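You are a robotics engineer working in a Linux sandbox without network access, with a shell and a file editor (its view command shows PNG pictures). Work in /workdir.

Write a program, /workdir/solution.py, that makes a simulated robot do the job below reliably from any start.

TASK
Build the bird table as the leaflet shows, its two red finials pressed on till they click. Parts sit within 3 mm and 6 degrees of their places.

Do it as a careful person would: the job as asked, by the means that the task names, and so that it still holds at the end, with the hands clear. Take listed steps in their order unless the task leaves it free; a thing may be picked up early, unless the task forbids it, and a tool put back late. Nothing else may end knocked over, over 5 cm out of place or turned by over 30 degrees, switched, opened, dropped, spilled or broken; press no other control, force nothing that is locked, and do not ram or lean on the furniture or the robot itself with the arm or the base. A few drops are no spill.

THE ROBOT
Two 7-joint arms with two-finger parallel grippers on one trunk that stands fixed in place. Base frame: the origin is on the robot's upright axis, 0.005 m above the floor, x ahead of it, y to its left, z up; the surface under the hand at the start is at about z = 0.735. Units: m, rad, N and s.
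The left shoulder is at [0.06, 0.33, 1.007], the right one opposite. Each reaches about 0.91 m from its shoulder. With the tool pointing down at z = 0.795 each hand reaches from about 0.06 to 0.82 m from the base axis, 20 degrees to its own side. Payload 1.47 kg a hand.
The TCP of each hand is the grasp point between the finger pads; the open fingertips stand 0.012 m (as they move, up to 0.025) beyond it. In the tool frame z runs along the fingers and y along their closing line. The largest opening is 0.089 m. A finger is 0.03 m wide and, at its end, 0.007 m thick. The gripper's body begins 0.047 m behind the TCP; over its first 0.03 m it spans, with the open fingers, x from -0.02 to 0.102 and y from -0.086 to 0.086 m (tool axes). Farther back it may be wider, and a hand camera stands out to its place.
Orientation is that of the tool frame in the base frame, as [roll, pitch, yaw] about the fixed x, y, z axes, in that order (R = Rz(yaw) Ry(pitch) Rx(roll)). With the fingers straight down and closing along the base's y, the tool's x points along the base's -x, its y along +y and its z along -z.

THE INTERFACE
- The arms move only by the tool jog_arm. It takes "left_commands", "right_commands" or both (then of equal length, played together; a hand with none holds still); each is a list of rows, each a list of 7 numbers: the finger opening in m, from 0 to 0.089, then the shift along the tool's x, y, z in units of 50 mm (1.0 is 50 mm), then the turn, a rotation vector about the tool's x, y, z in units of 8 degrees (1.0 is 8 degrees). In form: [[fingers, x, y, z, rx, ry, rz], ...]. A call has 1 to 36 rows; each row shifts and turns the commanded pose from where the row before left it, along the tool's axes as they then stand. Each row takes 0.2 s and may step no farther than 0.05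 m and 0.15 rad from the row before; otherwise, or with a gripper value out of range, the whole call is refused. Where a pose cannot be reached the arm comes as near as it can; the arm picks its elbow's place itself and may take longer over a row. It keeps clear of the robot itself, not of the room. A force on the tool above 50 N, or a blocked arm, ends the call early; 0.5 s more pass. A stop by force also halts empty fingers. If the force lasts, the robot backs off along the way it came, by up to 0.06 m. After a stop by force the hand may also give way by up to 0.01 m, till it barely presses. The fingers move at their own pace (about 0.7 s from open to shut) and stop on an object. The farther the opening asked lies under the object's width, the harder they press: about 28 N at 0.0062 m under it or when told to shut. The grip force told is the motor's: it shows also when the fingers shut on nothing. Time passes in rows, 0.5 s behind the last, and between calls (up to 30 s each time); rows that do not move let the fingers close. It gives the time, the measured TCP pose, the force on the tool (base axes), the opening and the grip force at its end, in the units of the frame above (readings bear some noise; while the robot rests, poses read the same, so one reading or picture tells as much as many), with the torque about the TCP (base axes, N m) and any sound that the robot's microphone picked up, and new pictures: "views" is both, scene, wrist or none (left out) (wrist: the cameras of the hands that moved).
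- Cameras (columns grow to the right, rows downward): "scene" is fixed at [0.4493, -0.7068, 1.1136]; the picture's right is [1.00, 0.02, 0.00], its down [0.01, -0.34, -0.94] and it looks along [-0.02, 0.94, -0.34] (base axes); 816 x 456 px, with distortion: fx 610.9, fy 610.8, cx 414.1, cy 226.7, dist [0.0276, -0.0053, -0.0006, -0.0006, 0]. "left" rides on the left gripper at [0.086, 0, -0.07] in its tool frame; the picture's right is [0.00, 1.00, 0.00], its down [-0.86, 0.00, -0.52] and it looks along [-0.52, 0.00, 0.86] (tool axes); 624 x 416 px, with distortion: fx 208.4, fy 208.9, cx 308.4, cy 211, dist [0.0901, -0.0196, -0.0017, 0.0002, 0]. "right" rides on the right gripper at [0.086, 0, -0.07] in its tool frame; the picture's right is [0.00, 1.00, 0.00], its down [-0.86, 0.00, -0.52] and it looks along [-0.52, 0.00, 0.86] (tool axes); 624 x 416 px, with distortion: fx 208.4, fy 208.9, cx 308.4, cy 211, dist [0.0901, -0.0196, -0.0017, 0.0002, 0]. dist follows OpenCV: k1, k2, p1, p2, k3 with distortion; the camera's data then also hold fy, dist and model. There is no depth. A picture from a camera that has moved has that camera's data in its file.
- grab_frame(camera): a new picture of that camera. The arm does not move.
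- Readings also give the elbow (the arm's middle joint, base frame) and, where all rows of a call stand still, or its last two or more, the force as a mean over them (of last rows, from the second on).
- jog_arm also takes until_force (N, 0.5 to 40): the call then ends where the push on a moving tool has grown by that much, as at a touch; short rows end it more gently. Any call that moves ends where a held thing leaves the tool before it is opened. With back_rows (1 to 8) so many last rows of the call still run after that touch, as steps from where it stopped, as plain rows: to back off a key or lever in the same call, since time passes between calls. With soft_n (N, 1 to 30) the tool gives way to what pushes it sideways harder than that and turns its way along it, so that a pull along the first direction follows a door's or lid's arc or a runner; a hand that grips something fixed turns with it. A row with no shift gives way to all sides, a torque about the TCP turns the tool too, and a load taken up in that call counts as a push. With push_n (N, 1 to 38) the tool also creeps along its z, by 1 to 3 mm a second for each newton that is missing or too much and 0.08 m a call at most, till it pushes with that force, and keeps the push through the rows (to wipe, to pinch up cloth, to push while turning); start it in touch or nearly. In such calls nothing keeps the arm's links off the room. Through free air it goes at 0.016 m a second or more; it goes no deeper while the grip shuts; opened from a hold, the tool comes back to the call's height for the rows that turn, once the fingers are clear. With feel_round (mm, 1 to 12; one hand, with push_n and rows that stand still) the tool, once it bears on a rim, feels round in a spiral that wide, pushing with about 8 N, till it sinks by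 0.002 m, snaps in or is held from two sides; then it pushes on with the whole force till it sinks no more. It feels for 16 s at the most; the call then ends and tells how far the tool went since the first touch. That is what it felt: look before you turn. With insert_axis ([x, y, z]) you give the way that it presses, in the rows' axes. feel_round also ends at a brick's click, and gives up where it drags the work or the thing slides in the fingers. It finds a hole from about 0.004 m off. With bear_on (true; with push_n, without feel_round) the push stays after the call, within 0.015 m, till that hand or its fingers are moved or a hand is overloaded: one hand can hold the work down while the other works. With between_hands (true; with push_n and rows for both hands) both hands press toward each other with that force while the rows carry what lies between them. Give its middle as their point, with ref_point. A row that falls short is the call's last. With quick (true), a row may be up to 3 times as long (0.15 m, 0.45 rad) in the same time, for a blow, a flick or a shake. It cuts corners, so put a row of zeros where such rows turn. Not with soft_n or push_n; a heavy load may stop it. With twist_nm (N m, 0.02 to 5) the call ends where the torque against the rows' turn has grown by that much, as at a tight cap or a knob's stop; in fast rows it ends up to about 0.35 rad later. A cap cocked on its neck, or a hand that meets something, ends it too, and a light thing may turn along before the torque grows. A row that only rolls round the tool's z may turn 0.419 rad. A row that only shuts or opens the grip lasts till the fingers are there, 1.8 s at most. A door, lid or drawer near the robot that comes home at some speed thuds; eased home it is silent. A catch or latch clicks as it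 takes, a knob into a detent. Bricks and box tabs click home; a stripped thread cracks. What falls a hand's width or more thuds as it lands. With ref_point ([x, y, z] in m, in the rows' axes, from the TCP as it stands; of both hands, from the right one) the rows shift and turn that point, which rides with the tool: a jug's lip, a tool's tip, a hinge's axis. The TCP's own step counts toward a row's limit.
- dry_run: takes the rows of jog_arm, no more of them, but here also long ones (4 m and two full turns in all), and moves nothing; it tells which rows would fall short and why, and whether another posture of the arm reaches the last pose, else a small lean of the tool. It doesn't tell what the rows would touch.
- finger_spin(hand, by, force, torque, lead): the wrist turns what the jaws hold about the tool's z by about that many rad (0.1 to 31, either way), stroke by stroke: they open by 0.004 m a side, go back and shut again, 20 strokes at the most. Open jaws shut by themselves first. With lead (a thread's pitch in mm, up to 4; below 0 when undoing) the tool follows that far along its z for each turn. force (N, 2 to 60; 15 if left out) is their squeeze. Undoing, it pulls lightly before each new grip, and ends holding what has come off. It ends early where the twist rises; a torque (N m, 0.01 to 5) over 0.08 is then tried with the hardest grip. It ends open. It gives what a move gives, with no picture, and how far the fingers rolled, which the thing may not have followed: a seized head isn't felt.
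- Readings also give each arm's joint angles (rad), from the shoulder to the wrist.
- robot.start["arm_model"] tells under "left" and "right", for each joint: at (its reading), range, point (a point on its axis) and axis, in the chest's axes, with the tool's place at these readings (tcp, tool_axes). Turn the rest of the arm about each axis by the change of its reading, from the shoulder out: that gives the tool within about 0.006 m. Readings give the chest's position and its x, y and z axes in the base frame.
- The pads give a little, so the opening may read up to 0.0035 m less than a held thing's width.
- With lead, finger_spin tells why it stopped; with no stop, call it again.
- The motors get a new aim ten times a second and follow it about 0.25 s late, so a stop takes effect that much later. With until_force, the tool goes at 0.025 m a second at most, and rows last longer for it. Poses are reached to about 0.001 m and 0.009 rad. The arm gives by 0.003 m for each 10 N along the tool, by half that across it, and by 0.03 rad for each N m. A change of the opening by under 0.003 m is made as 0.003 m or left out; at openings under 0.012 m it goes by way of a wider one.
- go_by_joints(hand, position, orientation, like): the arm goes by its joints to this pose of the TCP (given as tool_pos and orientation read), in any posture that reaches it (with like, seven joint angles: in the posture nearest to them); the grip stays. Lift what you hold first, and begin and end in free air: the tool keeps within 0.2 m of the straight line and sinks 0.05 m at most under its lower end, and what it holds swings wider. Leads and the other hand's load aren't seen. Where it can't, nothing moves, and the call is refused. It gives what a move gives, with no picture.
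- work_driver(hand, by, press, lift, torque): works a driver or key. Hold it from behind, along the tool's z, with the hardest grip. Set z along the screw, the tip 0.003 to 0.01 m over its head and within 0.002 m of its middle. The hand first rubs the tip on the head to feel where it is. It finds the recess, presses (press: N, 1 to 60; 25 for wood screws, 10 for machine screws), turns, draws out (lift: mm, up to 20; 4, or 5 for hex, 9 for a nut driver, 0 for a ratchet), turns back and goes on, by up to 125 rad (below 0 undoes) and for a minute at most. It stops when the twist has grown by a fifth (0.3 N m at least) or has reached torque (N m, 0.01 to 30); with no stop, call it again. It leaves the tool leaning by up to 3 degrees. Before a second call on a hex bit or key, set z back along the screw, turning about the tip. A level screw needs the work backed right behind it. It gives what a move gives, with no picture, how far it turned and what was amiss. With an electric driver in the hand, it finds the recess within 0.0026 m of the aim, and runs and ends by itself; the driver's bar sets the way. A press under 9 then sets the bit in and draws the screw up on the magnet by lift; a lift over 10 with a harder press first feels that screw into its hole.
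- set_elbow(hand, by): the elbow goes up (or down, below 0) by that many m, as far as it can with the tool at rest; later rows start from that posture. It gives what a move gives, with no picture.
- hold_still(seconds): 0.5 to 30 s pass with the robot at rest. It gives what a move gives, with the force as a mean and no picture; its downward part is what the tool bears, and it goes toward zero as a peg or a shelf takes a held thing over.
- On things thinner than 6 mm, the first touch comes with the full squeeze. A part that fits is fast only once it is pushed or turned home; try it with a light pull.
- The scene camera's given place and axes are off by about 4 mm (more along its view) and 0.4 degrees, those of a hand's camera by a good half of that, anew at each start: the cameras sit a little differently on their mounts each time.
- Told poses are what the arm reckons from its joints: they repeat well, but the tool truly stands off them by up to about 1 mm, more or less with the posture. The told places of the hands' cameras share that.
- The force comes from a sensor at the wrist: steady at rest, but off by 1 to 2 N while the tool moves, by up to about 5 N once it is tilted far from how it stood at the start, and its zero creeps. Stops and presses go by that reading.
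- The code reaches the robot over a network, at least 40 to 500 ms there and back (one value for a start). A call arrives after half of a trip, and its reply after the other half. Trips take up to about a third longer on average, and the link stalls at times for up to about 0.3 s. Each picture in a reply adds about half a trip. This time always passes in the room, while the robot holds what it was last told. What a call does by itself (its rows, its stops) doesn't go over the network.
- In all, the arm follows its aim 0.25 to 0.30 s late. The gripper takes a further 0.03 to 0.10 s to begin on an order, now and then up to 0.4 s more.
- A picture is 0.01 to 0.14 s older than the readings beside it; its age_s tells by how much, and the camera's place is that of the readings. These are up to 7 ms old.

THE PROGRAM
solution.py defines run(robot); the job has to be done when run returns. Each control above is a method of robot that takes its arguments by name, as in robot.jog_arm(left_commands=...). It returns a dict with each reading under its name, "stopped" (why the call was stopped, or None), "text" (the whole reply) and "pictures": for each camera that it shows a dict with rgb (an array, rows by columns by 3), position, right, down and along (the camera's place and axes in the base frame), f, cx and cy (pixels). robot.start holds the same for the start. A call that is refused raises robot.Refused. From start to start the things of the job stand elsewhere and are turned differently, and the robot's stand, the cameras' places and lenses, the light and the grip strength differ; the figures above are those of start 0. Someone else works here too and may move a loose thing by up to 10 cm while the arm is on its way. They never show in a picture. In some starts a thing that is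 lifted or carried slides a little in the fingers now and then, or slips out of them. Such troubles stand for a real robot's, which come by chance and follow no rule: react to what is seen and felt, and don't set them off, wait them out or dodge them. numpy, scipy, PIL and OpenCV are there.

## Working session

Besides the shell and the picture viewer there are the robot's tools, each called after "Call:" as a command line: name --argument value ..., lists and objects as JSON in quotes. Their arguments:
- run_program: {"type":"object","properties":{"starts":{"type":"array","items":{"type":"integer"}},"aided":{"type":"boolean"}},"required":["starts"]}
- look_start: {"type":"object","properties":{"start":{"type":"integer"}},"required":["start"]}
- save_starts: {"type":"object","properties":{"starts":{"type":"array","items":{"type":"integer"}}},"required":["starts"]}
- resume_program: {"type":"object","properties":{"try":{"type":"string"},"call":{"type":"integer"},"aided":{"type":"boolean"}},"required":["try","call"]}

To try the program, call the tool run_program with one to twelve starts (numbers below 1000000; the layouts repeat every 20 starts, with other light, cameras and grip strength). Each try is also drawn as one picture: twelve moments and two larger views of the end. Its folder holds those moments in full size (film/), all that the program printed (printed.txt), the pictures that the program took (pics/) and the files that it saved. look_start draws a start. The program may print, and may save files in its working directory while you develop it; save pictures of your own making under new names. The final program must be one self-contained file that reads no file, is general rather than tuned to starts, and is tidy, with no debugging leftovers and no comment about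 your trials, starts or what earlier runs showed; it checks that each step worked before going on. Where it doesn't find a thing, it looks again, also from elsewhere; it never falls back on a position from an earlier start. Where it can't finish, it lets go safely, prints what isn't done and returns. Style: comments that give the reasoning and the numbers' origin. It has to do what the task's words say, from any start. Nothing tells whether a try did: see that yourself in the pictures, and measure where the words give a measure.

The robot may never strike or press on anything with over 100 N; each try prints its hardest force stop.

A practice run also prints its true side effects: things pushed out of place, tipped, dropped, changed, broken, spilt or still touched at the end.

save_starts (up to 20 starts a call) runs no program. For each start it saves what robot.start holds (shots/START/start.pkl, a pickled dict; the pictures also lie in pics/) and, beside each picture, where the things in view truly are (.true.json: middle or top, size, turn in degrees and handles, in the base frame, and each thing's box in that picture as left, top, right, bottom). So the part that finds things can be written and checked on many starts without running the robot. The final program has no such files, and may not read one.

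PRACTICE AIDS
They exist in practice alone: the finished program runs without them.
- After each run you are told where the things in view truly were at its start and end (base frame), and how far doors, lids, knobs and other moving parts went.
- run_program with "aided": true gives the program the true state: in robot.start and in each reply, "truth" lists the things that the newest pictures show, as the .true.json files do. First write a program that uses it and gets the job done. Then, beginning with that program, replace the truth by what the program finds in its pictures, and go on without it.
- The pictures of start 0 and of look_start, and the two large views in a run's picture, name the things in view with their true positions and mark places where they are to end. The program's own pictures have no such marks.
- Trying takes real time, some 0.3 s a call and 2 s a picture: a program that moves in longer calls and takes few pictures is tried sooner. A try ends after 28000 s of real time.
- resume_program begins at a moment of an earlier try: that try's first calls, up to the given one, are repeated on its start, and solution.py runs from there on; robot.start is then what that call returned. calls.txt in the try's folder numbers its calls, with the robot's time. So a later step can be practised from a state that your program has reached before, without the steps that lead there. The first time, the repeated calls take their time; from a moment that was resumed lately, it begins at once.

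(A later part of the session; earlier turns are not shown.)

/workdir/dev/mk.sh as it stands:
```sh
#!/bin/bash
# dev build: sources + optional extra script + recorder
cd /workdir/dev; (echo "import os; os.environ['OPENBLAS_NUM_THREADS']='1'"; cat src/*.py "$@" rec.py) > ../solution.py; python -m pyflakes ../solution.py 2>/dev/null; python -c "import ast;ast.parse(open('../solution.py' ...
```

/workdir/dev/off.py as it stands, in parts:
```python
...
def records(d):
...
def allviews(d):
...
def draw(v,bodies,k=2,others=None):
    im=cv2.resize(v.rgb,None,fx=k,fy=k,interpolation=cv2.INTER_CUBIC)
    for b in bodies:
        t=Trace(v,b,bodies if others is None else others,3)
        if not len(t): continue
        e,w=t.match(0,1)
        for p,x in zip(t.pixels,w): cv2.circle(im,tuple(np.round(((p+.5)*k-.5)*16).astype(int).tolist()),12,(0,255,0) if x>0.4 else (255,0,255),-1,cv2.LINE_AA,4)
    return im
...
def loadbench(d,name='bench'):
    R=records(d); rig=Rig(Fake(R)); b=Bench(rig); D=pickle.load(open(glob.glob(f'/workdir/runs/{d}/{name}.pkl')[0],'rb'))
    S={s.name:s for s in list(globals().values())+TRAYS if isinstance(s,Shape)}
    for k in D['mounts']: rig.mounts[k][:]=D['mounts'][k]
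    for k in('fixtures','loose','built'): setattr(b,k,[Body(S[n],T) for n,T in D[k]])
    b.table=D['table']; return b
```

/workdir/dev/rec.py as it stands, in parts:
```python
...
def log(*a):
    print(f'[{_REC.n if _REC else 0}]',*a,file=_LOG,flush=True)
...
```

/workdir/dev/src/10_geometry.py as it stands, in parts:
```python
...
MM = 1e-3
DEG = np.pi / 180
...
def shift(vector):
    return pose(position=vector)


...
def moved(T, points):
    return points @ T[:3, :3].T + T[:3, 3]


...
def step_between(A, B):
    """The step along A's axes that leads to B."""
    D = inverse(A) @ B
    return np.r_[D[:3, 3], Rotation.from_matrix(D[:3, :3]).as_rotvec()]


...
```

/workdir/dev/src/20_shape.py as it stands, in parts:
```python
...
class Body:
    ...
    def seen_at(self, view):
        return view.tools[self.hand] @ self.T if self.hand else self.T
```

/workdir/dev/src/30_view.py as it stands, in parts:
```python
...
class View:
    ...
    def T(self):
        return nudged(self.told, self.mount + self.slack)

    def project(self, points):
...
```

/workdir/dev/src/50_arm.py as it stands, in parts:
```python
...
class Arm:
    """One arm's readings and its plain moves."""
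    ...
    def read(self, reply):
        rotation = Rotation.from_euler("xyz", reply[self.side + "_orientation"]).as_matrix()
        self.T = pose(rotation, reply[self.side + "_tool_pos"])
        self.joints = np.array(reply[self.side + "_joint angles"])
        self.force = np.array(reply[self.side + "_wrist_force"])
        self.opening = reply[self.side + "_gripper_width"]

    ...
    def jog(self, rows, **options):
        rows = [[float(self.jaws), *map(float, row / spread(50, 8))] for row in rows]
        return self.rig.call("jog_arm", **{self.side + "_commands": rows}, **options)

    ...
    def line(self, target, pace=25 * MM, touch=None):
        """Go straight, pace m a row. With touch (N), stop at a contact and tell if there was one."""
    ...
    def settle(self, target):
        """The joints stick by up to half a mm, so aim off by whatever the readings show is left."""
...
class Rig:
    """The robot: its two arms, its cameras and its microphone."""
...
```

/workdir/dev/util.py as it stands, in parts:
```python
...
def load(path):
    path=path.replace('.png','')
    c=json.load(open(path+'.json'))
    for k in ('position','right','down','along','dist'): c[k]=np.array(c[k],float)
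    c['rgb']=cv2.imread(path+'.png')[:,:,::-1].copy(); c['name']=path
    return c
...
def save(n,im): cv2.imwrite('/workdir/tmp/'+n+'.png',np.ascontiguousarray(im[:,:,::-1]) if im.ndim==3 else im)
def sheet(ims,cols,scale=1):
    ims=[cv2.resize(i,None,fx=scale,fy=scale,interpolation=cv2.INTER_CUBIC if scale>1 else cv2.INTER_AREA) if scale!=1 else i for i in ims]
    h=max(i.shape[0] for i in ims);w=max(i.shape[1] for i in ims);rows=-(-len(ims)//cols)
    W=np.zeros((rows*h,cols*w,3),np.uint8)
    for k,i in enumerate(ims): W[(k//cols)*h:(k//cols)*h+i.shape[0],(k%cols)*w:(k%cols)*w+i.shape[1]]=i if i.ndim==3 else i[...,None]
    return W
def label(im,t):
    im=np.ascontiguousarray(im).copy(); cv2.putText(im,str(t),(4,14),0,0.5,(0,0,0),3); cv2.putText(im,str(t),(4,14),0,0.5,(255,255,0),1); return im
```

```bash
cd /workdir && grep -v 'KEY\|found\|settle' runs/009_start38/log.txt | sed -n '/PLAN apple/,/PLAN gable/p' | cut -c1-150 | grep -v 'confirm\|gripped\| off \|floor\|in hand' | head -70; echo ======; grep -v 'KEY\|found\|settle' runs/009_start41/log.txt | sed -n '/PLAN gable/,$p' | cut -c1-150 | grep -v 'confirm\|gripped\| off \|floor\|in hand' | head -90
```

```text
[144] PLAN apple peg right True 0.9 [0, 0] [-0.    0.   30.99]
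[159]   mates 1 [-0.02 -0.04  0.1   0.01 -0.01 -0.  ]
[161]   mates 1 [ 0.04 -0.09  0.21  0.03  0.    0.  ]
[167]   push (0, 0) 3.0 True [-0.58 -0.64 11.32 -0.01  0.01  0.32] [0.2 0.1 0.7]
[168]   push (0, 0) 6.0 True [-0.7  -1.19 11.32 -0.01  0.01  0.32] [ 0.1 -0.2  0.5]
[170]   mates 1 [ 0.02 -0.1   0.14  0.02 -0.01  0.  ]
[176]   push (0, 0) 3.0 True [-0.49  0.04 11.66 -0.03 -0.08 -0.26] [-0.1  0.1  0.4]
[177]   push (0, 0) 6.0 True [-0.56 -0.59 11.66 -0.03 -0.08 -0.26] [-0.4  0.1  0.4]
[179]   mates 1 [-0.01 -0.09  0.12  0.01 -0.02  0.02]
[185]   push (0, 0.4) 3.0 True [-0.32  0.37 11.32  0.09  0.11 -0.26] [0.  0.1 0.7]
[186]   push (0, 0.4) 6.0 True [-0.44 -0.15 11.32  0.15  0.11 -0.27] [-0.2 -0.1  0.6]
[188]   mates 1 [ 0.01 -0.08  0.14  0.01 -0.01 -0.  ]
[194]   push (0, -0.4) 3.0 True [ 0.64 -0.45 10.44  0.16 -0.25  0.33] [-0.2  0.2  0.4]
[195]   push (0, -0.4) 6.0 True [ 0.73 -0.39 10.24  0.16 -0.25  0.33] [-0.4  0.2  0.2]
[197]   mates 1 [ 0.01 -0.08  0.21  0.01 -0.02  0.02]
[203]   push (0.6, 0) 3.0 True [ 0.76 -0.16  9.75 -0.32 -0.41  0.32] [-0.5  0.3  0.4]
[204]   push (0.6, 0) 6.0 True [ 0.73 -0.29  9.75 -0.32 -0.41  0.32] [-0.3  0.3  0.3]
[206]   mates 1 [ 0.01 -0.07  0.11 -0.01 -0.01  0.01]
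[212]   push (-0.6, 0) 3.0 True [-0.45 -0.56 10.92 -0.33  0.16 -0.22] [0.  0.2 0.3]
[213]   push (-0.6, 0) 6.0 True [-0.48 -0.33 10.92 -0.33  0.16 -0.22] [-0.4 -0.1  0.4]
[215]   mates 1 [-0.   -0.07  0.08 -0.   -0.01  0.03]
[221]   push (0.5, 0.8) 3.0 True [ 0.97  0.44  9.51 -0.24  0.32  0.25] [-0.7 -0.2  0.1]
[222]   push (0.5, 0.8) 6.0 False [ 0.4   0.49 -1.79 -0.35  0.32  0.26] [-1.4 -0.8  3.6]
[225]   sits 0.74 2.6 [ 0.79  0.1  -2.46]
[225] PLAN seed dish right True 0.4 [1, 0] [-0.    0.   33.54]
[240]   mates 1 [ 0.08 -0.01  0.2  -0.04 -0.03  0.01]
[242]   mates 1 [ 0.06 -0.02  0.14 -0.01 -0.03  0.04]
[248]   push (0, 0) 3.0 True [ 0.49 -0.04 -0.08 -0.01 -0.02  0.31] [-0.2 -0.1  0.4]
[251]   sits 0.85 1.8 [ 1.06 -0.46 -0.41]
[251] PLAN post left True 0.4 [0, 0] [-0.    0.   93.49]
[266]   mates 1 [-0.04 -0.07 -0.06  0.01 -0.01  0.04]
[268]   mates 1 [-0.01 -0.04 -0.01  0.03  0.01  0.05]
[274]   push (0, 0) 3.0 True [ 0.43 -0.16 -0.36  0.11 -0.01  0.01] [0.5 0.2 0.2]
[277]   sits 0.59 0.8 [ 0.51  0.16 -0.53]
[277] PLAN post left True 0.4 [0, 0] [-0.    0.   93.49]
[292]   mates 1 [-0.07 -0.1  -0.03  0.02  0.01  0.03]
[294]   mates 1 [-0.06 -0.07 -0.04  0.02  0.01  0.03]
[300]   push (0, 0) 3.0 True [ 0.44  0.42 11.49  0.38  0.14 -0.44] [ 0.4 -0.2 -0.3]
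[301]   push (0, 0) 6.0 False [ 0.65  0.74 -0.51  0.38 -0.02 -0.44] [-0.2  0.3  4.4]
[304]   sits 0.67 1.4 [ 0.18  0.58 -0.77]
[304] PLAN post left True 0.4 [0, 0] [-0.    0.   93.49]
[319]   mates 1 [-0.03 -0.04  0.03 -0.02  0.01 -0.01]
[321]   mates 1 [ 0.09  0.01  0.08 -0.04  0.   -0.01]
[327]   push (0, 0) 3.0 True [-0.05 -0.89 -0.17 -0.46 -0.2  -0.37] [ 0.6 -0.1  0.1]
[330]   sits 0.6 1.4 [ 0.5  -0.41 -0.74]
[330] PLAN post left True 0.5 [0, 0] [-0.    0.   93.49]
[345]   mates 1 [-0.03 -0.17  0.03  0.   -0.02 -0.13]
[347]   mates 1 [ 0.   -0.32  0.04 -0.01 -0.02 -0.03]
[353]   push (0, 0) 3.0 True [ 0.9  -0.65 -0.45  0.04 -0.39 -0.36] [0.4 0.  0.4]
[356]   sits 0.69 1.6 [ 0.85  0.11 -1.12]
[356] PLAN wall plate left True 0.9 [0, 0] [-0.   0.  30.5]
[371]   mates 2 [0. 0. 0. 0. 0. 0.]
[373]   mates 2 [0. 0. 0. 0. 0. 0.]
[379]   push (0, 0) 3.0 True [ 0.05  0.12 -0.3   0.27  0.17  0.12] [ 0.5 -0.1  0.8]
[382]   sits 0.78 0.9 [ 0.   -0.01 -0.68]
[382] PLAN wall plate left True 0.9 [1, 0] [-0.   0.  30.5]
[395]   mates 2 [0. 0. 0. 0. 0. 0.]
[397]   mates 2 [0. 0. 0. 0. 0. 0.]
[403]   push (0, 0) 3.0 True [-0.3   0.18  0.36 -0.05  0.47  0.05] [ 0.4 -0.1 -0.7]
[406]   sits 0.76 0.9 [-0.11  0.24 -0.48]
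[406] PLAN gable left True 0.4 [0, 0] [-0.   0.  35.5]
======
[338] PLAN gable left True 0.4 [0, 0] [-0.   0.  35.5]
[353]   mates 2 [ 0.08  0.06  0.    0.   -0.   -0.  ]
[355]   mates 2 [ 0.36 -0.08  0.   -0.   -0.01  0.06]
[361]   push (0, 0) 3.0 True [ 0.25 -1.23  1.08 -0.02  0.29 -0.02] [-1.  -0.2 -0.1]
[364]   sits 0.72 0.9 [ 0.6  -0.35 -0.17]
[364] PLAN gable left True 0.4 [0, 0] [-0.   0.  35.5]
[379]   mates 2 [-0.47 -0.04  0.   -0.    0.01  0.05]
[381]   mates 2 [-0.59 -0.04  0.   -0.    0.01  0.06]
[387]   push (0, 0) 3.0 True [-0.07  0.36  0.1   0.12  0.02 -0.02] [-0.8 -0.2  0. ]
[390]   sits 0.77 1.8 [ 0.74  0.24 -0.99]
[390] PLAN ridge beam right True 0.6 [1, 0] [-0.    0.   35.46]
[405]   mates 2 [-0.05  0.01 -0.07 -0.05 -0.06  0.09]
[407]   mates 2 [-0.04 -0.03  0.03 -0.03 -0.02  0.07]
[413]   push (0, 0) 3.0 True [ 0.77 -0.23 -0.07 -0.14 -0.23 -0.09] [-0.4 -0.2  0.7]
[416]   sits 0.66 1.6 [-0.21 -0.03  0.89]
[416] PLAN roof panel left True 2.4 [0, 27] [-0.    0.   37.26]
[430]   mates 2 [ 0.01  0.13  0.09 -0.07  0.06  0.01]
[432]   mates 2 [-0.01  0.04 -0.06 -0.03  0.03 -0.03]
[438]   push (0, 0) 3.0 True [-0.47  0.61  0.02 -0.02 -0.06 -0.1 ] [-0.3 -0.2 -1.1]
[441]   sits 0.66 0.6 [-0.28 -0.17 -0.2 ]
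[441] PLAN roof panel left True 2.6 [15, 13] [ 0.   -5.43 39.48]
[454]   mates 2 [ 0.02  0.37  0.03  0.   -0.   -0.14]
[456]   mates 2 [-0.06  0.3   0.04  0.   -0.01 -0.05]
[462]   push (0, 0) 3.0 True [-0.2   0.64  0.01  0.27 -0.04  0.08] [-0.9 -0.6 -0.6]
[465]   sits 0.86 1.1 [-0.7  -0.67 -0.13]
[465] PLAN ridge cap left True 0.9 [3, 0] [-0.    0.   26.56]
[480]   mates 1 [0. 0. 0. 0. 0. 0.]
[482]   mates 1 [0. 0. 0. 0. 0. 0.]
[488]   push (0, 0) 3.0 True [-0.15 -0.61 -0.69 -0.09 -0.23 -0.05] [-0.4 -0.3 -0.2]
[491]   sits 0.92 1.6 [-0.68 -0.19 -0.35]
[491] PLAN finial right True 1.4 [1, 0] [-0.   0.  29.5]
[495]   rival 0.7 seed dish [ 546.97 -236.21  774.4 ] [-0.7  -0.04  1.97]
[495] SETBACK a seed dish has moved
[505] PLAN finial right True 1.4 [1, 0] [-0.   0.  29.5]
[508]   rival 0.55 seed dish [ 545.53 -233.31  771.1 ] [ 2.36  1.13 -6.93]
[508] SETBACK a seed dish has moved
[518] PLAN finial right True 2.3 [13, 14] [-5.41  0.   31.73]
[524]   rival 0.5 seed dish [ 543.51 -236.69  769.55] [-0.81  4.44  2.93]
[526] SETBACK a seed dish has moved
[536] PLAN finial right True 2.3 [13, 14] [-5.41  0.   31.73]
[549]   mates 1 [-0.15 -0.22  0.05 -0.01 -0.01  0.01]
[551]   mates 1 [-0.03 -0.05  0.01 -0.   -0.   -0.03]
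[557]   push (0, 0) 3.0 True [-0.32  0.23 10.26 -0.    0.09  0.07] [-0.5  0.3  2. ]
[559]   mates 1 [ 0.31  0.15  0.04 -0.01 -0.01 -0.19]
[565]   push (0, 0) 3.0 True [-0.05  0.1  10.21 -0.11 -0.06  0.18] [-0.6 -0.2  1.4]
[567]   mates 1 [ 0.31  0.1   0.04 -0.02 -0.01 -0.21]
[573]   push (0, 0.4) 3.0 True [-0.21  0.37  9.88 -0.19  0.36 -0.12] [-1.  -0.3  1.5]
[574]   push (0, 0.4) 6.0 True [ 0.09 -0.03 10.58 -0.25  0.26 -0.09] [-1.1 -0.1  1.9]
[576]   mates 1 [ 0.26  0.05  0.04 -0.01 -0.01 -0.18]
[582]   push (0, -0.4) 3.0 True [-0.54 -0.11 10.62 -0.07  0.26  0.39] [-1.1 -0.1  1.9]
[584]   mates 1 [ 0.05 -0.26  0.01 -0.01 -0.   -0.05]
[590]   push (0.6, 0) 3.0 True [-0.47 -0.4  10.99  0.03  0.25  0.31] [-0.7 -0.1  1.7]
[592]   mates 1 [ 0.04 -0.17  0.01 -0.   -0.   -0.02]
[598]   push (-0.6, 0) 3.0 True [-0.97  0.57  2.84  0.01 -0.13  0.28] [-0.7  0.4  2.4]
[605]   press 0 5 -2.8805429961912266 [-0.2  0.1 -0.5] 
[606]   press 0 10 -2.7805429961912376 [-0.6  0.  -0.1] 
[607]   press 0 15 -4.080542996191205 [-0.3 -0.3 -0.7] 
[608]   press 0 20 -3.9805429961912164 [-0.3 -0.1 -0.5] 
[609]   press 0 30 -4.480542996191272 [-6.2  3.1 27.1] 
[610]   press 0 38 -4.580542996191261 [-6.   2.9 27.2] 
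[613]   sits 0.74 1.7 [-0.25  0.36  1.58]
[614] wall 1211 in calls 1128 cpu 78
```

```bash
cd /workdir && sed -n '160,170p' runs/009_start38/calls.txt | cut -c1-200; sed -n '550,560p' runs/009_start41/calls.txt | cut -c1-200; ls runs/009_start41 | head -40; cat > dev/expA.py <<'E'
def run(robot):
    rig=Rig.__new__(Rig); rig.robot=robot; rig.heard=''
    arm=Arm.__new__(Arm); arm.rig=rig; arm.side='right'; rig.arms=[arm]
    arm.read(robot.start); arm.jaws=W-0.008; arm.aim=arm.T; H=arm.T
    def st(tag,r=None):
        log(tag,(arm.T[:3,3]-H[:3,3])/MM,step_between(H,arm.T)[3:]/DEG,arm.force,round(arm.opening/MM,1),r and r['clock'],r and r['stopped'], r and [ (k,r[k]) for k in r if k not in robot.start and k not in('stopped','text')])
    for off,mode in TESTS:
        arm.line(shift(np.r_[off,0]*MM)@H); arm.settle(shift(np.r_[off,0]*MM)@H)
        t=arm.line(shift(-Z*0.018)@arm.aim,pace=1.5*MM,touch=2); st(f'== {off} {mode} touch')
        r=arm.jog([np.zeros(6)]*mode.pop('rows',2),**mode); st('  after',r); log('   ',r['text'][:300].split('clock')[0].replace('\n',' | '))
        r=arm.jog([np.zeros(6)]*2); st('  rest',r)
        arm.aim=arm.T
        arm.line(shift(Z*(H[2,3]-arm.T[2,3]))@arm.aim,pace=4*MM); st('  up')
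E
(echo "W=0.016; TESTS=[((-0.5,-0.5),dict(push_n=10,feel_round=2)),((-1.5,1),dict(push_n=10,feel_round=3)),((2.5,-1),dict(push_n=10,feel_round=3)),((-0.5,-0.5),dict(push_n=8,soft_n=1,rows=15)),((1.5,0.8),dict(push_n=8,soft_n=1,rows=15)),((0,0),dict(push_n=10,rows=15)),((0,2),dict(push_n=5,feel_round=3))]"; cat dev/expA.py) > /tmp/e.py; dev/mk.sh /tmp/e.py
```

```text
160 300.6 s jog_arm
161 301.1 s grab_frame
162 303.4 s jog_arm
163 304.7 s jog_arm
164 305.9 s jog_arm
165 307.3 s jog_arm
166 308.6 s jog_arm
167 310.8 s jog_arm
168 312.6 s jog_arm
169 314.1 s jog_arm
170 314.5 s grab_frame
550 858.1 s jog_arm
551 858.3 s grab_frame
552 859.6 s jog_arm
553 860.6 s jog_arm
554 861.6 s jog_arm
555 862.5 s jog_arm
556 863.5 s jog_arm
557 865.2 s jog_arm
558 866.2 s jog_arm
559 866.5 s grab_frame
560 867.8 s jog_arm
bench.pkl
bench1.pkl
bench10.pkl
bench11.pkl
bench12.pkl
bench13.pkl
bench14.pkl
bench15.pkl
bench16.pkl
bench17.pkl
bench18.pkl
bench2.pkl
bench3.pkl
bench4.pkl
bench5.pkl
bench6.pkl
bench7.pkl
bench8.pkl
bench9.pkl
calls.txt
film
film.png
log.txt
pics
printed.txt
rec.pkl
solution.py
```

Call:
resume_program --try "009_start38" --call 166

```text
start 38: the program ran to its end; ended at 398 s after 36 calls; force stops 0; side effects: bird spike is still touched; picture: runs/010_start38/film.png
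truly, at the start (base frame, m): bird table floor middle [0.516, 0.15, 0.753], turned 147.0 degrees; long rim slat middle [0.321, -0.099, 0.77], turned -89.0 degrees; short rim slat middle [0.324, -0.236, 0.77], turned -89.0 degrees; long rim slat middle [0.364, -0.098, 0.77], turned -89.0 degrees; short rim slat middle [0.367, -0.235, 0.77], turned -89.0 degrees; blue seed dish middle [0.436, -0.274, 0.769], turned -89.0 degrees; apple peg middle [0.509, -0.287, 0.792], turned -89.0 degrees; turned post middle [0.384, 0.357, 0.821], turned -95.0 degrees; turned post middle [0.454, 0.351, 0.821], turned -95.0 degrees; turned post middle [0.523, 0.345, 0.821], turned -95.0 degrees; turned post middle [0.593, 0.339, 0.821], turned -95.0 degrees; wall plate beam middle [0.509, -0.127, 0.763], turned -89.0 degrees; bird table gable middle [0.41, -0.107, 0.777], turned 1.0 degrees; green roof panel middle [0.406, 0.516, 0.765], turned -95.0 degrees; wall plate beam middle [0.559, -0.126, 0.763], turned -89.0 degrees; bird table gable middle [0.463, -0.071, 0.777], turned -179.0 degrees
truly, at the end (base frame, m): bird table floor middle [0.522, 0.148, 0.753], turned 147.0 degrees; long rim slat middle [0.487, 0.095, 0.769], turned -33.0 degrees; short rim slat middle [0.447, 0.197, 0.769], turned 57.0 degrees; long rim slat middle [0.557, 0.202, 0.769], turned -33.0 degrees; short rim slat middle [0.596, 0.1, 0.769], turned -123.0 degrees; blue seed dish middle [0.436, -0.273, 0.769], turned -89.0 degrees; apple peg middle [0.472, 0.176, 0.795], turned 40.0 degrees; turned post middle [0.384, 0.357, 0.821], turned -95.0 degrees; turned post middle [0.454, 0.351, 0.821], turned -95.0 degrees; turned post middle [0.523, 0.345, 0.821], turned -95.0 degrees; turned post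 middle [0.593, 0.339, 0.821], turned -95.0 degrees; wall plate beam middle [0.509, -0.127, 0.763], turned -89.0 degrees; bird table gable middle [0.41, -0.107, 0.777], turned 1.0 degrees; green roof panel middle [0.406, 0.516, 0.765], turned -95.0 degrees; wall plate beam middle [0.559, -0.126, 0.763], turned -89.0 degrees; bird table gable middle [0.463, -0.071, 0.777], turned -179.0 degrees
EXC Setback('the right arm fell short')
```

```bash
cd /workdir && grep -v 'settle' runs/010_start38/log.txt | cut -c1-330 | head -60
```

```text
[6] == (-0.5, -0.5) {'push_n': 10, 'feel_round': 2} touch [-0.2 -0.9 -4.5] [ 0.    0.06 -0.  ] [-0.2  0.3  0.5] 16.0 None None None
[7] STOPPED stopped in row 2 (right hand): it sank and bears again, or is held from two sides; the commanded pose is now the measured one
[7]   after [ -3.2   0.8 -10.9] [ 0.75 -0.42 -1.03] [0.  0.9 0.5] 15.7 332.9 stopped in row 2 (right hand): it sank and bears again, or is held from two sides; the commanded pose is now the measured one [('left_mean force', [0.03, 0.23, -0.36]), ('right_mean force', [-0.88, 0.16, 7.7]), ('the right tool went since the first touc
[7]     
[8]   rest [ -3.2   0.8 -10.8] [ 0.75 -0.42 -1.03] [-0.1  0.3  0.3] 15.7 334.3 None [('left_mean force', [0.06, 0.28, -0.34]), ('right_mean force', [-0.17, 0.37, 0.32])]
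[9]   up [-3.1  0.7 -0.2] [ 0.75 -0.3  -1.03] [-0.2  0.   0. ] 15.7 None None None
[15] == (-1.5, 1) {'push_n': 10, 'feel_round': 3} touch [ -1.6   1.4 -10.3] [ 0.29 -0.23  0.  ] [0.  0.4 0.5] 15.7 None None None
[16] STOPPED stopped in row 2 (right hand): it sank and bears again, or is held from two sides; the commanded pose is now the measured one
[16]   after [ -4.2   4.4 -17.2] [-0.35 -0.06  0.4 ] [ 0.2 -0.2  0.3] 15.7 353.4 stopped in row 2 (right hand): it sank and bears again, or is held from two sides; the commanded pose is now the measured one [('left_mean force', [-0.01, 0.2, -0.3]), ('right_mean force', [-1.86, -0.13, 7.49]), ('the right tool went since the first
[16]     
[17]   rest [ -4.1   4.6 -17.2] [-0.35 -0.06  0.4 ] [ 0.1 -0.2  0.4] 15.7 354.8 None [('left_mean force', [0.18, 0.16, -0.22]), ('right_mean force', [0.1, -0.2, 0.39])]
[18]   up [-4.5  4.5 -0.2] [-0.35 -0.06  0.4 ] [-0.3 -0.2  0.2] 15.7 None None None
[24] == (2.5, -1) {'push_n': 10, 'feel_round': 3} touch [  2.4  -0.4 -13.2] [-0.05  0.17 -0.23] [-0.2  0.   0.5] 15.7 None None None
[25] STOPPED stopped in row 2 (right hand): it sank and bears again, or is held from two sides; the commanded pose is now the measured one
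[25]   after [  0.9   3.  -19.4] [-0.07  0.41  0.97] [-0.3 -0.1  0.7] 15.7 376.5 stopped in row 2 (right hand): it sank and bears again, or is held from two sides; the commanded pose is now the measured one [('left_mean force', [0.17, 0.21, -0.23]), ('right_mean force', [-1.02, -0.36, 7.77]), ('the right tool went since the firs
[25]     
[26]   rest [  1.1   3.1 -19.1] [0.05 0.41 0.97] [-0.2  0.   0.1] 15.7 377.8 None [('left_mean force', [0.08, 0.14, -0.11]), ('right_mean force', [-0.13, 0.02, 0.11])]
[27]   up [1.7 2.1 0. ] [0.05 0.41 0.97] [0.1 0.1 0. ] 15.7 None None None
[33] == (-0.5, -0.5) {'push_n': 8, 'soft_n': 1, 'rows': 15} touch [ -0.3  -0.2 -18. ] [-0.06 -0.11  0.  ] [-0.3  0.1  0.1] 15.7 None None None
[34]   after [ -0.2   0.7 -19.9] [ 0.17  0.29 -0.12] [-1.  -0.2  7.6] 15.7 393.7 None [('left_mean force', [0.09, 0.15, -0.14]), ('right_mean force', [-1.36, -0.51, 6.95])]
[34]     
[35]   rest [ -0.1   0.7 -20. ] [ 0.17  0.29 -0.12] [-1.  -0.1  7.4] 15.7 395.1 None [('left_mean force', [0.08, 0.13, -0.12]), ('right_mean force', [-1.04, -0.12, 7.58])]
[36] Traceback (most recent call last):
  File "solution.py", line 1691, in run
    try: _run(_REC)
         ~~~~^^^^^^
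  File "solution.py", line 1659, in run
    arm.line(shift(Z*(H[2,3]-arm.T[2,3]))@arm.aim,pace=4*MM); st('  up')
    ~~~~~~~~^^^^^^^^^^^^^^^^^^^^^^^^^^^^^^^^^^^^^^^^^^^^^^^^
  File "solution.py", line 1050, in line
    raise Setback(f"the {self.side} arm fell short")
<run_path>.Setback: the right arm fell short

[36] wall 103 in calls 103 cpu 1
```

```bash
cd /workdir && python - <<'E'
import json,glob
f=sorted(glob.glob('shots/0/**/*.true.json',recursive=True)); print(f)
seen=set()
for g in sorted(glob.glob('shots/*/**/*.true.json',recursive=True)):
    d=json.load(open(g))
    L=d if isinstance(d,list) else d.get('things',d)
    for t in L:
        if t['name'] not in seen: seen.add(t['name']); print({k:v for k,v in t.items() if k!='box'})
E
cat dev/dims.py | head -80; grep 'went since' runs/010_start38/log.txt | cut -c330-600
```

```text
['shots/0/pics/000_left.true.json', 'shots/0/pics/000_right.true.json', 'shots/0/pics/000_scene.true.json']
{'name': 'bird table floor', 'centre': [0.481, 0.227, 0.744], 'size': [0.2, 0.15, 0.018], 'yaw': -39.0, 'tilt': 0, 'foot_top_z': [0.735, 0.753]}
{'name': 'long rim slat', 'centre': [0.353, -0.03, 0.761], 'size': [0.124, 0.008, 0.03], 'yaw': -81.0, 'tilt': 0, 'foot_top_z': [0.746, 0.776]}
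{'name': 'short rim slat', 'centre': [0.375, -0.166, 0.761], 'size': [0.074, 0.008, 0.03], 'yaw': -81.0, 'tilt': 0, 'foot_top_z': [0.746, 0.776]}
{'name': 'blue seed dish', 'centre': [0.502, -0.183, 0.76], 'size': [0.054, 0.053, 0.026], 'yaw': 20.0, 'tilt': 0, 'foot_top_z': [0.746, 0.773]}
{'name': 'apple peg', 'centre': [0.564, -0.192, 0.783], 'size': [0.016, 0.016, 0.071], 'yaw': -81.0, 'tilt': 0, 'foot_top_z': [0.747, 0.818]}
{'name': 'turned post', 'centre': [0.34, 0.386, 0.812], 'size': [0.02, 0.02, 0.13], 'yaw': -73.0, 'tilt': 0, 'foot_top_z': [0.747, 0.877]}
{'name': 'wall plate beam', 'centre': [0.543, -0.033, 0.754], 'size': [0.192, 0.018, 0.016], 'yaw': -81.0, 'tilt': 0, 'foot_top_z': [0.746, 0.762]}
{'name': 'bird table gable', 'centre': [0.442, -0.026, 0.768], 'size': [0.018, 0.14, 0.043], 'yaw': 9.0, 'tilt': 0, 'foot_top_z': [0.746, 0.79]}
{'name': 'green roof panel', 'centre': [0.302, 0.541, 0.756], 'size': [0.216, 0.092, 0.02], 'yaw': -73.0, 'tilt': 0, 'foot_top_z': [0.746, 0.766]}
# refit a shape's sizes on recorded scenes: groups = [(views, body, scenery)]
from off import *
def refit(make,p0,groups,rounds=3,sig=1.0,sp=spread(3,5)):
    p=np.array(p0,float)
    for r in range(rounds):
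        sh=make(*p); alt=[make(*(p+0.01*e)) for e in np.eye(len(p))]
        H=np.eye(len(p))/sig**2; g=H@(np.array(p0)-p); sup=[]
        for V,b,B in groups:
            b.shape=sh; fit(V,[Freedom([b],sp)],B,2); sup.append(support(V,b,B)[0])
            A=np.zeros((len(p)+6,)*2); A[-6:,-6:]=np.diag(sp**-2.); a=np.zeros(len(p)+6)
            for v in V:
                t=Trace(v,b,B,3)
                if not len(t): continue
                T=b.seen_at(v); eye=moved(inverse(T),v.T[:3,3]); cs=[s.contour(eye)[0] for s in alt]
                if any(len(c)!=len(t.keep) for c in cs): continue
                J=np.c_[np.array([((moved(T,c[t.keep])-t.points)*t.gain).sum(1)/0.01 for c in cs]).T,t.leverage(shift(moved(T,sh.centre)))]
                m,w=t.match(0,1.0); A+=(J.T*w)@J/.36; a+=(J.T*w)@m/.36
            K=A[:-6,-6:]@np.linalg.inv(A[-6:,-6:]); H+=A[:-6,:-6]-K@A[-6:,:-6]; g+=a[:-6]-K@a[-6:]
        p+=np.linalg.solve(H,g); print(p,'+-',np.sqrt(np.diag(np.linalg.inv(H))),'support',round(np.mean(sup),2),round(min(sup),2))
    return p
ch', [-0.0032, 0.0013, -0.0063]), ('stopped in row 2 (right hand)', 'it sank and bears again, or is held from two sides; the commanded pose is now the measured one')]
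t touch', [-0.0028, 0.0029, -0.0065]), ('stopped in row 2 (right hand)', 'it sank and bears again, or is held from two sides; the commanded pose is now the measured one')]
st touch', [-0.0018, 0.003, -0.0063]), ('stopped in row 2 (right hand)', 'it sank and bears again, or is held from two sides; the commanded pose is now the measured one')]
```

```bash
cd /workdir/dev && cat util.py && cat > t10.py <<'E'
from off import *
# close pictures of the peg, raw
R=records('009_start38'); ims=[]
for i,(n,k,o) in enumerate(R):
    if n=='grab_frame' and i in range(144,226):
        print(i,k,end=';')
        if i<171 or i>220:
            p=list(o['pictures'].values())[0]; im=cv2.imread(p['file'])[:,:,::-1]
            ims.append(cv2.resize(im[130:290,240:380],None,fx=3,fy=3,interpolation=cv2.INTER_CUBIC))
print(len(ims))
while len(ims)%4: ims.append(ims[0]*0)
cv2.imwrite('/workdir/tmp/a.png',np.vstack([np.hstack(ims[i:i+4]) for i in range(0,len(ims),4)])[:,:,::-1])
E
timeout 100 python t10.py
```

```text
import json,numpy as np,cv2,glob,os,pickle
def load(path):
    path=path.replace('.png','')
    c=json.load(open(path+'.json'))
    for k in ('position','right','down','along','dist'): c[k]=np.array(c[k],float)
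    c['rgb']=cv2.imread(path+'.png')[:,:,::-1].copy(); c['name']=path
    return c
def proj(c,P):
    P=np.asarray(P,float); q=(P-c['position'])@np.array([c['right'],c['down'],c['along']]).T
    x=q[...,0]/q[...,2];y=q[...,1]/q[...,2];r=x*x+y*y;k1,k2,p1,p2,k3=c['dist']
    g=1+k1*r+k2*r*r+k3*r**3
    return np.stack([c['f']*(x*g+2*p1*x*y+p2*(r+2*x*x))+c['cx'],c['fy']*(y*g+p1*(r+2*y*y)+2*p2*x*y)+c['cy']],-1)
def save(n,im): cv2.imwrite('/workdir/tmp/'+n+'.png',np.ascontiguousarray(im[:,:,::-1]) if im.ndim==3 else im)
def sheet(ims,cols,scale=1):
    ims=[cv2.resize(i,None,fx=scale,fy=scale,interpolation=cv2.INTER_CUBIC if scale>1 else cv2.INTER_AREA) if scale!=1 else i for i in ims]
    h=max(i.shape[0] for i in ims);w=max(i.shape[1] for i in ims);rows=-(-len(ims)//cols)
    W=np.zeros((rows*h,cols*w,3),np.uint8)
    for k,i in enumerate(ims): W[(k//cols)*h:(k//cols)*h+i.shape[0],(k%cols)*w:(k%cols)*w+i.shape[1]]=i if i.ndim==3 else i[...,None]
    return W
def label(im,t):
    im=np.ascontiguousarray(im).copy(); cv2.putText(im,str(t),(4,14),0,0.5,(0,0,0),3); cv2.putText(im,str(t),(4,14),0,0.5,(255,255,0),1); return im
144 {'camera': 'left'};149 {'camera': 'right'};152 {'camera': 'right'};155 {'camera': 'right'};159 {'camera': 'right'};161 {'camera': 'right'};170 {'camera': 'right'};179 {'camera': 'right'};188 {'camera': 'right'};197 {'camera': 'right'};206 {'camera': 'right'};215 {'camera': 'right'};225 {'camera': 'right'};8
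```

View /workdir/tmp/a.png

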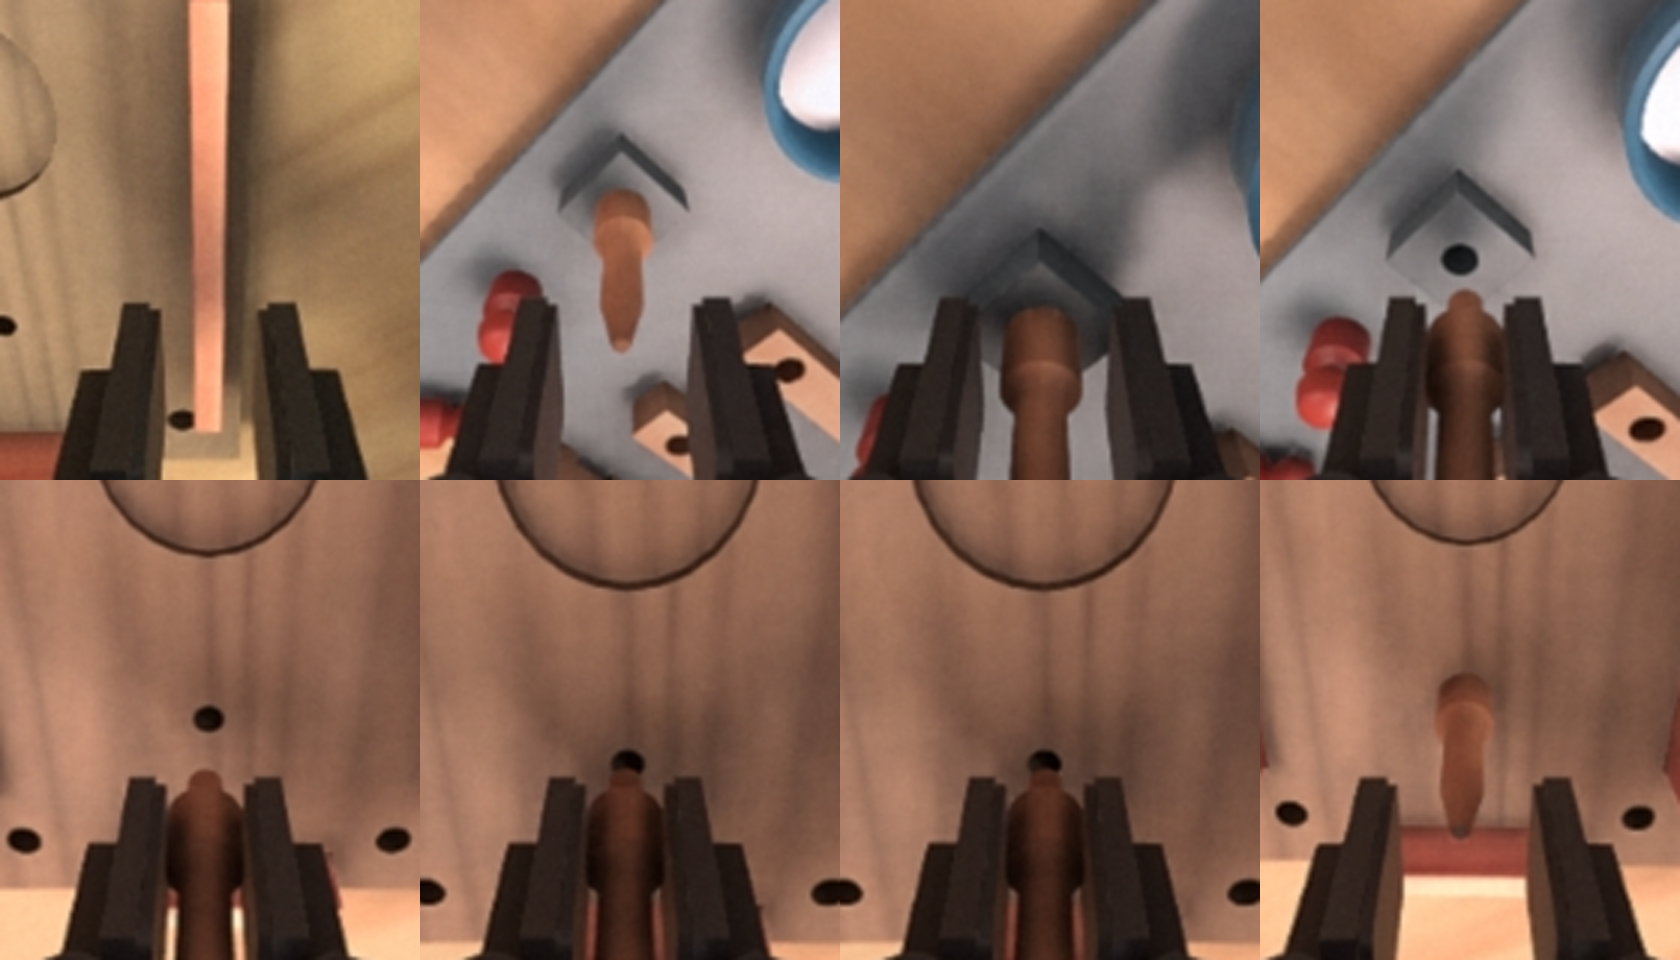

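```bash
cd /workdir/dev && cat >> off.py <<'E'
def runviews(d,name='bench'):
    R,rig,V=allviews(d); b=loadbench(d,name)
    for k in rig.mounts: rig.mounts[k][:]=b.rig.mounts[k]
    return R,b,{v.n:v for v in V if v.n}
def crop(v,b,r=45,k=5,others=(),over=True):
    u,w=np.rint(v.project(moved(b.seen_at(v),b.shape.centre))).astype(int)
    im=draw(v,[b] if over else [],k,list(others)); im=cv2.copyMakeBorder(im,r*k,r*k,r*k,r*k,0)
    return im[max(w,0)*k:(max(w,0)+2*r)*k,max(u,0)*k:(max(u,0)+2*r)*k]
E
cat > t10.py <<'E'
from off import *
R=records('009_start38'); ims=[]
for i,(n,k,o) in enumerate(R):
    if n=='grab_frame' and (i in range(226,252) or i>540):
        p=list(o['pictures'].values())[0]; im=cv2.imread(p['file'])[:,:,::-1]
        ims.append(label(cv2.resize(im[150:310,240:380],None,fx=2.8,fy=2.8,interpolation=cv2.INTER_CUBIC),i))
print(len(ims))
save('a',sheet(ims[:11]+ims[-1:],4))
E
timeout 100 python t10.py
```

```text
19
```

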